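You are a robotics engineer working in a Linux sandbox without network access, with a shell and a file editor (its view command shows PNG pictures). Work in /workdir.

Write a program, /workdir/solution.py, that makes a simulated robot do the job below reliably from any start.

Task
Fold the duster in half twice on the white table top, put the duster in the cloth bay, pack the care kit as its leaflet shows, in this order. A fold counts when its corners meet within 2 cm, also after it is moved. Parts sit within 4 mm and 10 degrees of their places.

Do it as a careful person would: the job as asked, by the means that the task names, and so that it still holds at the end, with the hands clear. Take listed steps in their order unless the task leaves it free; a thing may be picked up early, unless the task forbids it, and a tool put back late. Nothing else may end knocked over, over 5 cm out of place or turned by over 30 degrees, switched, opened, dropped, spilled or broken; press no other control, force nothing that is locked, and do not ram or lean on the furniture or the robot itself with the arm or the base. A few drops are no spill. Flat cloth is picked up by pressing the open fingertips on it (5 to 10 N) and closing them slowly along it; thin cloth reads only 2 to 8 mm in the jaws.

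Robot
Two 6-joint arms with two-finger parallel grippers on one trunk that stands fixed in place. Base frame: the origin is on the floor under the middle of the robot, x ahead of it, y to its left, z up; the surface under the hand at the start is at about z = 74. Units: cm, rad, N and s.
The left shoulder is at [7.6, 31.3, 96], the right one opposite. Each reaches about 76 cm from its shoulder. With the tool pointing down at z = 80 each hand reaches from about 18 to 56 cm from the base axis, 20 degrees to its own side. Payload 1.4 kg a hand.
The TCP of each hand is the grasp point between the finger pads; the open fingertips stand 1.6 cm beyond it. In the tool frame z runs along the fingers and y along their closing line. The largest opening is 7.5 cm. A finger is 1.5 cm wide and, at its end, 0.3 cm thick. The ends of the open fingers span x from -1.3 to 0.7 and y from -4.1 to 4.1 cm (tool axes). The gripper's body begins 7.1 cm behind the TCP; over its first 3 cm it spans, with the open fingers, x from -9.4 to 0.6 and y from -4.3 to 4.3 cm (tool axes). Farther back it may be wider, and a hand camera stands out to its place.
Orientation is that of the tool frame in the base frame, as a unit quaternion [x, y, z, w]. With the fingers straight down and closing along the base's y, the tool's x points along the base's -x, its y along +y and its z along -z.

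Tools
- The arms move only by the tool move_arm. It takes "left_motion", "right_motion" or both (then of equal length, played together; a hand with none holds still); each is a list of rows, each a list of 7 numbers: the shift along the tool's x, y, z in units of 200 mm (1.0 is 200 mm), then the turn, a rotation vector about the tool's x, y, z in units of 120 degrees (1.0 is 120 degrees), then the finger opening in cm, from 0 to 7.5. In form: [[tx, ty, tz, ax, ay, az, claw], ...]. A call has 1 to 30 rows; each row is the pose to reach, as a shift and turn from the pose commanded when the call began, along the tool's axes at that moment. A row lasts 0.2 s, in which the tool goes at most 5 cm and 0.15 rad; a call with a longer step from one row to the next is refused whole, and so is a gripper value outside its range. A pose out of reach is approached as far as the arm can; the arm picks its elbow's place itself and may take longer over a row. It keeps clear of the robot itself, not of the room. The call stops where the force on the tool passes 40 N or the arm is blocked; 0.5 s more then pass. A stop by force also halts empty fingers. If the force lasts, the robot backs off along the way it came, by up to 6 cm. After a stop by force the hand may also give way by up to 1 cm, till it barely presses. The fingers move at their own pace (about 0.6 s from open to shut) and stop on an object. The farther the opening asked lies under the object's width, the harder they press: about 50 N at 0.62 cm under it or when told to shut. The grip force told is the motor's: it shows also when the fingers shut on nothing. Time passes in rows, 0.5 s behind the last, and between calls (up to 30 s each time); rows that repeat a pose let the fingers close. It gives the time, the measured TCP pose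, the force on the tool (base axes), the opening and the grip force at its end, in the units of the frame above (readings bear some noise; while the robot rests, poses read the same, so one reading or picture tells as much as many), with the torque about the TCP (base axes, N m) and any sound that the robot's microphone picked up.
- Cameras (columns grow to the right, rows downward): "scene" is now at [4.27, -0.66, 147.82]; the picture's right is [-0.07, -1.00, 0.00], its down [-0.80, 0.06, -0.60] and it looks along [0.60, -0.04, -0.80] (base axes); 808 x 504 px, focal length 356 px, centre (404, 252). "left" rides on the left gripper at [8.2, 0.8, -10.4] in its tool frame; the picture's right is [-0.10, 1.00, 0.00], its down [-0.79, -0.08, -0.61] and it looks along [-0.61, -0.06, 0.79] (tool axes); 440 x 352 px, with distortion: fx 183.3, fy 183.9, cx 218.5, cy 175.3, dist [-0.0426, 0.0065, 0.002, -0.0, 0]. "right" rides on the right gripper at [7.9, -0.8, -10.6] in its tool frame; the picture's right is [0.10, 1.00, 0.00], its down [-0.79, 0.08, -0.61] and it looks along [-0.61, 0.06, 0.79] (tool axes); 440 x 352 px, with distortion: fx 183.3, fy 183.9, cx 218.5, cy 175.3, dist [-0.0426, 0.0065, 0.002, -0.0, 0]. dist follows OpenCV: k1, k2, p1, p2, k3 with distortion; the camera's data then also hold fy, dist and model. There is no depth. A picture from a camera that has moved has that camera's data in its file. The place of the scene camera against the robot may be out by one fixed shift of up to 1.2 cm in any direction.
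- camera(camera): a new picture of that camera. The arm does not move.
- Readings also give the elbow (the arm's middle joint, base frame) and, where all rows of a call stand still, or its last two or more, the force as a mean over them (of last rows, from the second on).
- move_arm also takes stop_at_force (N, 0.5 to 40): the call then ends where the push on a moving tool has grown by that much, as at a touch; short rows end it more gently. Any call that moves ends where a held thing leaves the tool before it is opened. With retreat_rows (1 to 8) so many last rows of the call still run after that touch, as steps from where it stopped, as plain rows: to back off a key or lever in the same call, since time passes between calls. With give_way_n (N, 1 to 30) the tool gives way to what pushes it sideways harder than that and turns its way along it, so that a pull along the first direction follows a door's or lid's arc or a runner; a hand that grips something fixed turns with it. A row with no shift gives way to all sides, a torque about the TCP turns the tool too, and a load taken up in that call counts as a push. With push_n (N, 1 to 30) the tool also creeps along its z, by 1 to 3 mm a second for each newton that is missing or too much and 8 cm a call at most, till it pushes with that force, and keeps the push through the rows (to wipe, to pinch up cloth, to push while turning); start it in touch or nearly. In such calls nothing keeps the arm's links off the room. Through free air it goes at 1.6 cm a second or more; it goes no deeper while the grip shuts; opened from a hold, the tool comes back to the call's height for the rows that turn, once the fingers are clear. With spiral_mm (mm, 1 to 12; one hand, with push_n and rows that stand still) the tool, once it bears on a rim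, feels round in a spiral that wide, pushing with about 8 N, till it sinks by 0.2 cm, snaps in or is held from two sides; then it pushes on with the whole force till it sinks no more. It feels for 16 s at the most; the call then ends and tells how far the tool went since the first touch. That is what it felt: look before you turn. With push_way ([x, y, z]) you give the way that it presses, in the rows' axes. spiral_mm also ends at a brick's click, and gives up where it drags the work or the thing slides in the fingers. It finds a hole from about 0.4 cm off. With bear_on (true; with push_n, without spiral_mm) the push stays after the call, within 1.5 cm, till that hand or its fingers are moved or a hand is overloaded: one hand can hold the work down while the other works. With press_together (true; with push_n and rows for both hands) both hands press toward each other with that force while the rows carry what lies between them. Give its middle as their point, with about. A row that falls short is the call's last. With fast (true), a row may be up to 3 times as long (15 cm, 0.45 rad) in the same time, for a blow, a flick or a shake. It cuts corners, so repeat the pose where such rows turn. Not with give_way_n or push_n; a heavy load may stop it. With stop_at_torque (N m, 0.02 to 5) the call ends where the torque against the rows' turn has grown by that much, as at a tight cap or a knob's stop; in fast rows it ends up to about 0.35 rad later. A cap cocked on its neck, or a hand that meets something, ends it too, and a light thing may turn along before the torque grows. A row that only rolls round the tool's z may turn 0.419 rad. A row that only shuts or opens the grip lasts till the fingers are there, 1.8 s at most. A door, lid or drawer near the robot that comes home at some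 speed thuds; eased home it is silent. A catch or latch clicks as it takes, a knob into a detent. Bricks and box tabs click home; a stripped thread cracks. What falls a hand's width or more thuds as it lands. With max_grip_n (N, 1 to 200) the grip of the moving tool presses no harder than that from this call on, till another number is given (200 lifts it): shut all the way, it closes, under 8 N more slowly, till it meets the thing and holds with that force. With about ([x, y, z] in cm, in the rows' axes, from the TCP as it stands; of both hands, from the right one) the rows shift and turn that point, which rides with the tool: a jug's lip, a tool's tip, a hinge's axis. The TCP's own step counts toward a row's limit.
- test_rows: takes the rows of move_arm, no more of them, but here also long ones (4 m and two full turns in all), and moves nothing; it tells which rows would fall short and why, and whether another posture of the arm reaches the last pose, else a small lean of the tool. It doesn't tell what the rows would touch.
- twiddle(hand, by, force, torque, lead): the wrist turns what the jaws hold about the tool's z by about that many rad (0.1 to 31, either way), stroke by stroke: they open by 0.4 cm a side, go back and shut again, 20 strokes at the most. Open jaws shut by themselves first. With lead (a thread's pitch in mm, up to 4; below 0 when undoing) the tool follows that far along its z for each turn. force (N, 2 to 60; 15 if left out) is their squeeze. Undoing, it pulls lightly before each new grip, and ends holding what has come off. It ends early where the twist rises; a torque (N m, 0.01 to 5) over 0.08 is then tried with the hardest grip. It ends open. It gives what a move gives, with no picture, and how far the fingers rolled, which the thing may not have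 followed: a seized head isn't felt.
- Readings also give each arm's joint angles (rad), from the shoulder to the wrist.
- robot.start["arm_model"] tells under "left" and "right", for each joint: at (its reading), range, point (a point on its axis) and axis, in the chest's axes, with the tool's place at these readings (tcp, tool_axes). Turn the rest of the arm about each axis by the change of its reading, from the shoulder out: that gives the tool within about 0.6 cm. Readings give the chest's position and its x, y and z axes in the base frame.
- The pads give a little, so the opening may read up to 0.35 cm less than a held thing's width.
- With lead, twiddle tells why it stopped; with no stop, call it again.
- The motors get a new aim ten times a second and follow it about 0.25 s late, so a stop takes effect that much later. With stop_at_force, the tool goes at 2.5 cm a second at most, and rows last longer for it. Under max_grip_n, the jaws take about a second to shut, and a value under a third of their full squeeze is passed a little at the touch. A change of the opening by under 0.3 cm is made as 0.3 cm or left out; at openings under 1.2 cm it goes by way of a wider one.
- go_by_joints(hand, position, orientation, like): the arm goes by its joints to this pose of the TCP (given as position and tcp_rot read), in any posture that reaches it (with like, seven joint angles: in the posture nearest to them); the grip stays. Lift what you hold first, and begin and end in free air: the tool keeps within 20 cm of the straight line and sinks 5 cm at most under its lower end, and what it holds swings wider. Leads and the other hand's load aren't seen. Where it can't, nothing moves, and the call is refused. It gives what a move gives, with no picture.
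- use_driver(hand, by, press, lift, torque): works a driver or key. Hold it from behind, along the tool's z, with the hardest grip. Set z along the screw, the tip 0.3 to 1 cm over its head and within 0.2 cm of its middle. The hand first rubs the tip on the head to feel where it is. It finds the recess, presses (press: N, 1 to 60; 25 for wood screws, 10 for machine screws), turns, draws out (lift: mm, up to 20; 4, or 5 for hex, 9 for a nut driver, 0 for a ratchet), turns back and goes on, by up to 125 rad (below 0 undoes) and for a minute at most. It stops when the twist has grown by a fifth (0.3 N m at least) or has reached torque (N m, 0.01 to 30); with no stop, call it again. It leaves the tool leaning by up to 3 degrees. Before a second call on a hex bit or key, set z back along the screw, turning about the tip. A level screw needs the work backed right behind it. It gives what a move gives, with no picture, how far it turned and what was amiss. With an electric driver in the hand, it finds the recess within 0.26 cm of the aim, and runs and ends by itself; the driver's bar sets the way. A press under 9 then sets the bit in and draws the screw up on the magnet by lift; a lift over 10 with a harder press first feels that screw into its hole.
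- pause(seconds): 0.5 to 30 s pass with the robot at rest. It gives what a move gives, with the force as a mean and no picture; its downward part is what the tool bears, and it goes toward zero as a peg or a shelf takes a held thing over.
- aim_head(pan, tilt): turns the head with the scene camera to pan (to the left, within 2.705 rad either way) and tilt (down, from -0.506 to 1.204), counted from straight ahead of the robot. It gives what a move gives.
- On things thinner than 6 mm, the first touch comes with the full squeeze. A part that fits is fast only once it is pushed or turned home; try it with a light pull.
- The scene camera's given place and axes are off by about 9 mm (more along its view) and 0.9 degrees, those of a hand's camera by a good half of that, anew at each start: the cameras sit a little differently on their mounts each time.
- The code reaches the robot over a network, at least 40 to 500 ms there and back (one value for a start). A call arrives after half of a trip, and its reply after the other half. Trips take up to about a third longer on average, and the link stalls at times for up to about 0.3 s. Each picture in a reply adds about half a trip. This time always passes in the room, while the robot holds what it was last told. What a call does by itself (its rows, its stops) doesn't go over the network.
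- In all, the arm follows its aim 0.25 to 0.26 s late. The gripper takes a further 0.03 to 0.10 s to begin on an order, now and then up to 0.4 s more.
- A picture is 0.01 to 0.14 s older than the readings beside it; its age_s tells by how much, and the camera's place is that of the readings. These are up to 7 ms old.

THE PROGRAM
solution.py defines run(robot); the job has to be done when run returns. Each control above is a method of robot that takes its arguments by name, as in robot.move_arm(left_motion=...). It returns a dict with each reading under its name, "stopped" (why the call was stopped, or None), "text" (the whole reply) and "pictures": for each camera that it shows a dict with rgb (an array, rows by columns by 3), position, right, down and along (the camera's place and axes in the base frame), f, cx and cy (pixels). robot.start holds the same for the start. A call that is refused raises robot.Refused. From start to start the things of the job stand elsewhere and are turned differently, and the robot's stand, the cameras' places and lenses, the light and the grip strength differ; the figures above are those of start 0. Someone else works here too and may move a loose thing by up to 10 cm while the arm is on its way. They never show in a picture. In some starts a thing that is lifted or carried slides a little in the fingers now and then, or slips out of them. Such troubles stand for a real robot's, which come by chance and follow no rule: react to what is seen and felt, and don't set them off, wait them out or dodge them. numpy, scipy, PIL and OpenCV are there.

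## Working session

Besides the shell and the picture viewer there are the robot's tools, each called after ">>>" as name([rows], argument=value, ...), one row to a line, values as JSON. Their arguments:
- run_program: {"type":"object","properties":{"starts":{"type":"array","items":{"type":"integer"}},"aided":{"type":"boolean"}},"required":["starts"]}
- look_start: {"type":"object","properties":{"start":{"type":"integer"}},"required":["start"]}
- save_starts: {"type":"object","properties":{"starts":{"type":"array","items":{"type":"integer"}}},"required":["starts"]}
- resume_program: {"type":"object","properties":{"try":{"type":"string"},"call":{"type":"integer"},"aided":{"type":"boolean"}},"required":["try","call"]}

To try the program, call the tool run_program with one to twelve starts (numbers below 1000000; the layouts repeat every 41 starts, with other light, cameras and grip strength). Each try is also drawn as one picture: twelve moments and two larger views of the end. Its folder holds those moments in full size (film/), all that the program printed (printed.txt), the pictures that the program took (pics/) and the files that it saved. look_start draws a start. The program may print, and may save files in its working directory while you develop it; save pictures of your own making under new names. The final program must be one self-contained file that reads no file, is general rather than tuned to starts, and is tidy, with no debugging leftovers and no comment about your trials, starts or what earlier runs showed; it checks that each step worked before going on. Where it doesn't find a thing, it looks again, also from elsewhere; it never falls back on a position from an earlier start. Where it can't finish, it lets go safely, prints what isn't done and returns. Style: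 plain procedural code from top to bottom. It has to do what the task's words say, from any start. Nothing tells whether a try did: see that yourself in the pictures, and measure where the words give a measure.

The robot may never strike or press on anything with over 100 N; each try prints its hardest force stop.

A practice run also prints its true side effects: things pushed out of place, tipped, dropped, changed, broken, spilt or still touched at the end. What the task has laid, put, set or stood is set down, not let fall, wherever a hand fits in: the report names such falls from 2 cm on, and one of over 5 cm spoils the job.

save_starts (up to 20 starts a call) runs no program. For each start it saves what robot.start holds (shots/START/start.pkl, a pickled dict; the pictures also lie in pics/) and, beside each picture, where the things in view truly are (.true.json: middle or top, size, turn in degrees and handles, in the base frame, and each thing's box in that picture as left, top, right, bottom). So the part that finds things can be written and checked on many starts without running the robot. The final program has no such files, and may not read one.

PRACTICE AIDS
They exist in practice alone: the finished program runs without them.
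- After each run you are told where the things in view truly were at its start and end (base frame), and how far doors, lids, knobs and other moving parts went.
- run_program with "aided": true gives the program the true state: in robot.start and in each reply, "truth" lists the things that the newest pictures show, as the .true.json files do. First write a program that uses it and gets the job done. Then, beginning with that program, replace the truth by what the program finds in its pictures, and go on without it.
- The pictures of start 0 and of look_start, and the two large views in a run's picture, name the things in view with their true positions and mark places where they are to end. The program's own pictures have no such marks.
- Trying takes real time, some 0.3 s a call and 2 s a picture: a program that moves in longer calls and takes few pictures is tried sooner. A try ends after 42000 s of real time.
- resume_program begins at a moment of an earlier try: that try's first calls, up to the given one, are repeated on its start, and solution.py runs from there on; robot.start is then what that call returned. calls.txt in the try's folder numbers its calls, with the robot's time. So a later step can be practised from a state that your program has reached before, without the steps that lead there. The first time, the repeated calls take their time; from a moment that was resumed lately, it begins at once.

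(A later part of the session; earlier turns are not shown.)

View /tmp/m.png

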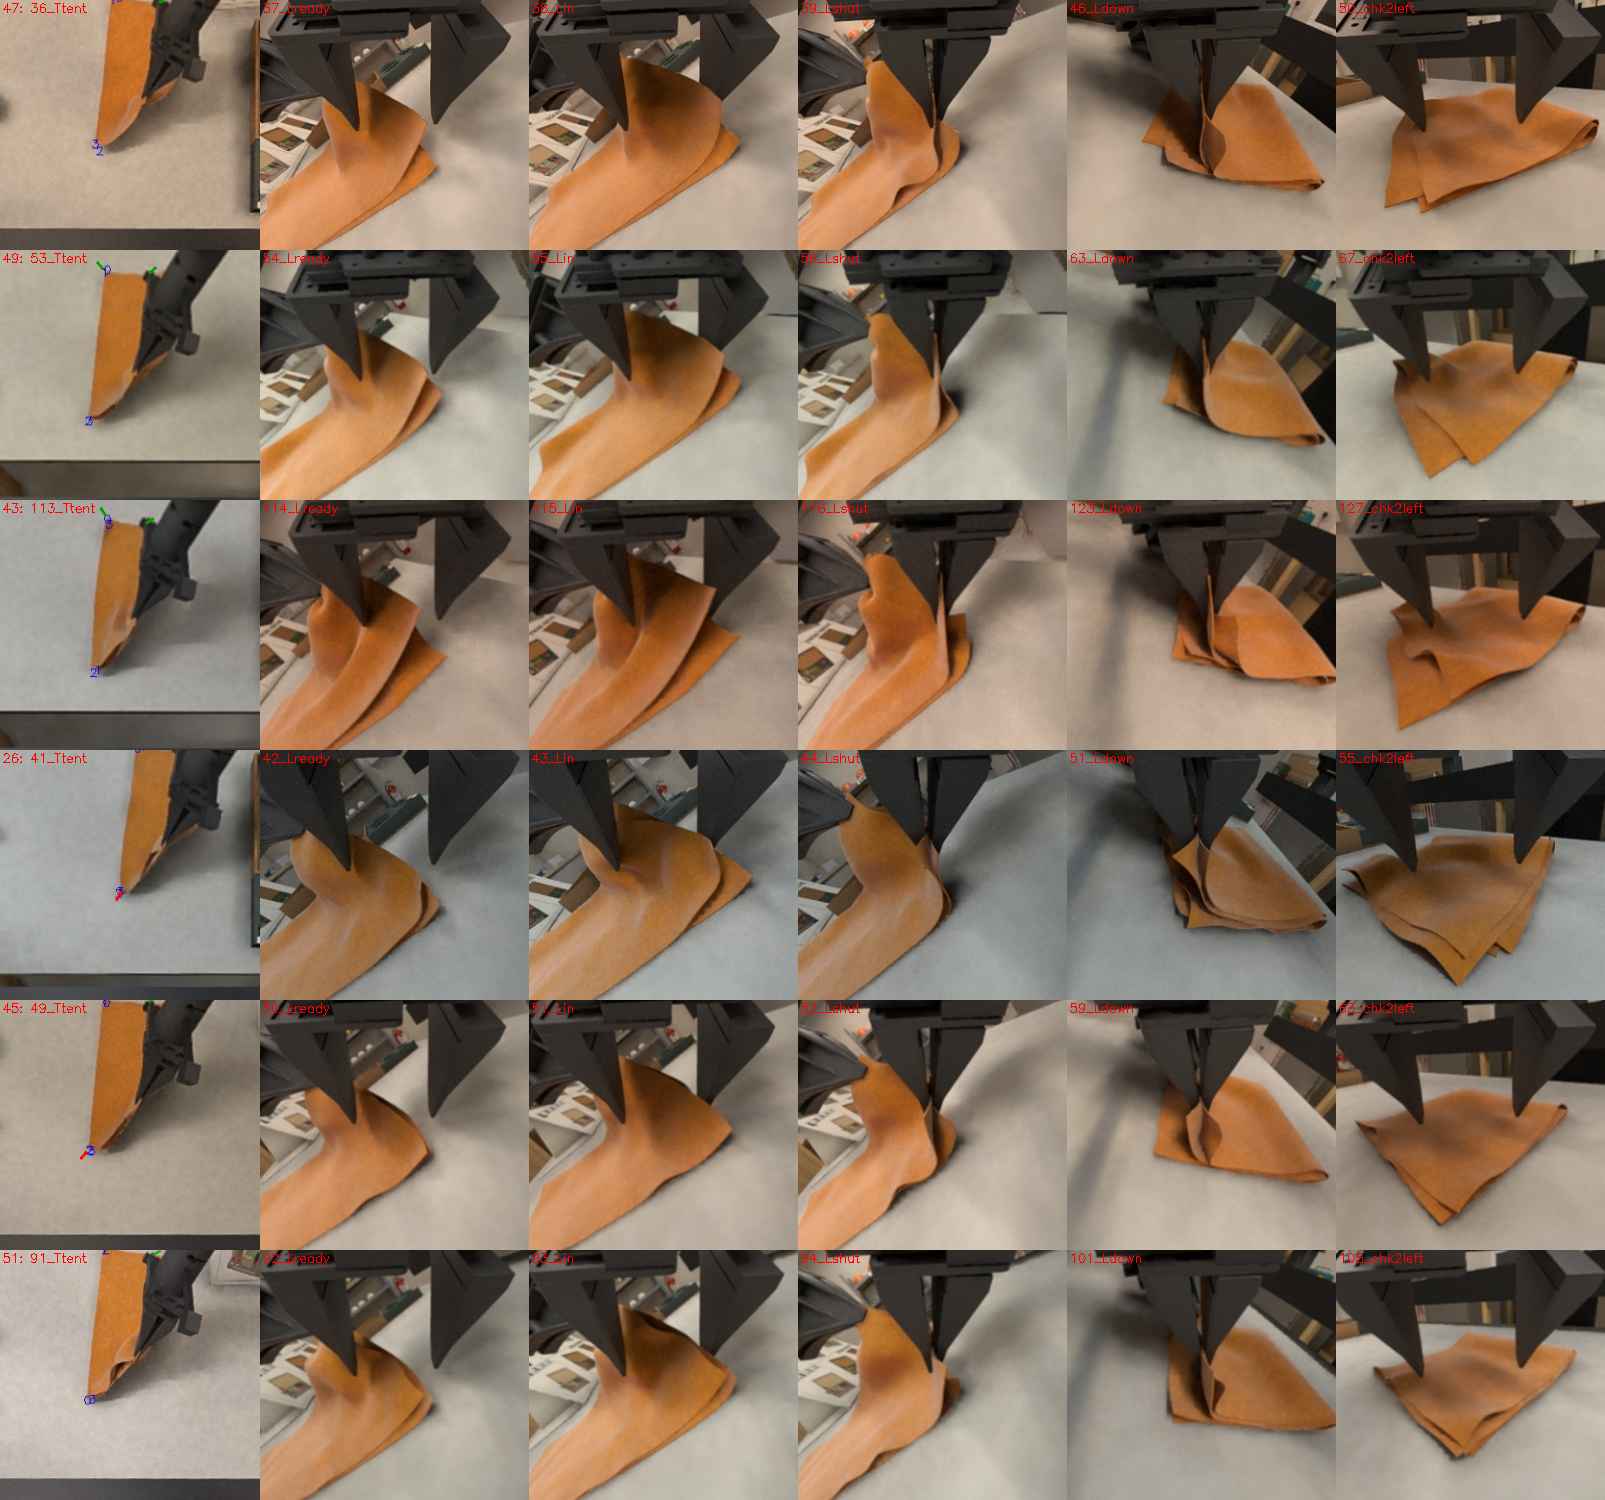

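```bash
cd /workdir/dev; wc -l *.py | tail -80; cat mk.sh build.py
```

```text
     65 n5.py
     44 n6.py
     45 n7.py
     38 n8.py
     27 n9.py
     20 p1.py
     18 p10.py
     19 p11.py
     18 p12.py
     44 p2.py
     19 p3.py
      9 p4.py
     12 p5.py
     20 p6.py
     28 p7.py
     18 p8.py
     14 p9.py
     18 pt.py
     26 q0.py
     14 q1.py
     18 q2.py
     19 s2.py
     20 s3.py
     15 s4.py
     19 sel.py
     19 show.py
     17 st.py
     11 t10.py
     14 t11.py
     13 t12.py
      5 t13.py
     20 t14.py
     14 t15.py
     28 t16.py
     19 t17.py
     24 t18.py
     17 t19.py
     19 t2.py
     41 t20.py
     24 t21.py
     33 t22.py
     22 t23.py
     10 t24.py
     12 t25.py
     24 t26.py
      6 t27.py
     26 t28.py
      9 t29.py
     70 t3.py
     26 t30.py
     25 t31.py
     37 t32.py
     39 t4.py
     20 t5.py
     42 t6.py
     23 t7.py
     20 t8.py
     13 t9.py
      5 t_ik.py
     21 tops.py
     46 u0.py
     31 v1.py
     36 v2.py
     37 vis0.py
     12 vv.py
      8 w1.py
     11 w2.py
     22 w3.py
     15 w4.py
     22 x0.py
     32 x1.py
     83 x2.py
     10 x3.py
     44 x4.py
     10 y1.py
     24 y2.py
     15 z3.py
      9 zoom.py
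     15 zz.py
  23945 total
#!/bin/bash
cd /workdir/dev; cat a_core.py b_cal.py c_see.py d_parts.py e_cloth.py f_run.py dbg2.py dbg3.py dbg4.py "$@" > ../solution.py; python3 -m pyflakes ../solution.py 2>/dev/null | grep -v redefinition | head; python3 -c "import ast;ast.parse(open('../solution.py').read())"
"""builds the final solution.py"""
import re,ast
s=''.join(open('/workdir/dev/%s.py'%f).read() for f in 'a_core b_cal c_see d_parts e_cloth f_run'.split())
s=''.join(l for l in s.splitlines(True) if not l.rstrip().endswith('# DEV'))
s=re.sub(r'see_cloth\((tag=)?"\w*"\)','see_cloth()',s)
tree=ast.parse(s)
for n in tree.body:
    for name in [n.name] if hasattr(n,'name') else [t.id for x in getattr(n,'targets',[]) for t in ast.walk(x) if isinstance(t,ast.Name)]:
        if len(re.findall(r'\b%s\b'%name,s))<2 and name!='run': print('unused',name)
open('/workdir/solution.py','w').write(s); print(len(s.splitlines()),'lines; longest',max(map(len,s.splitlines())))
```

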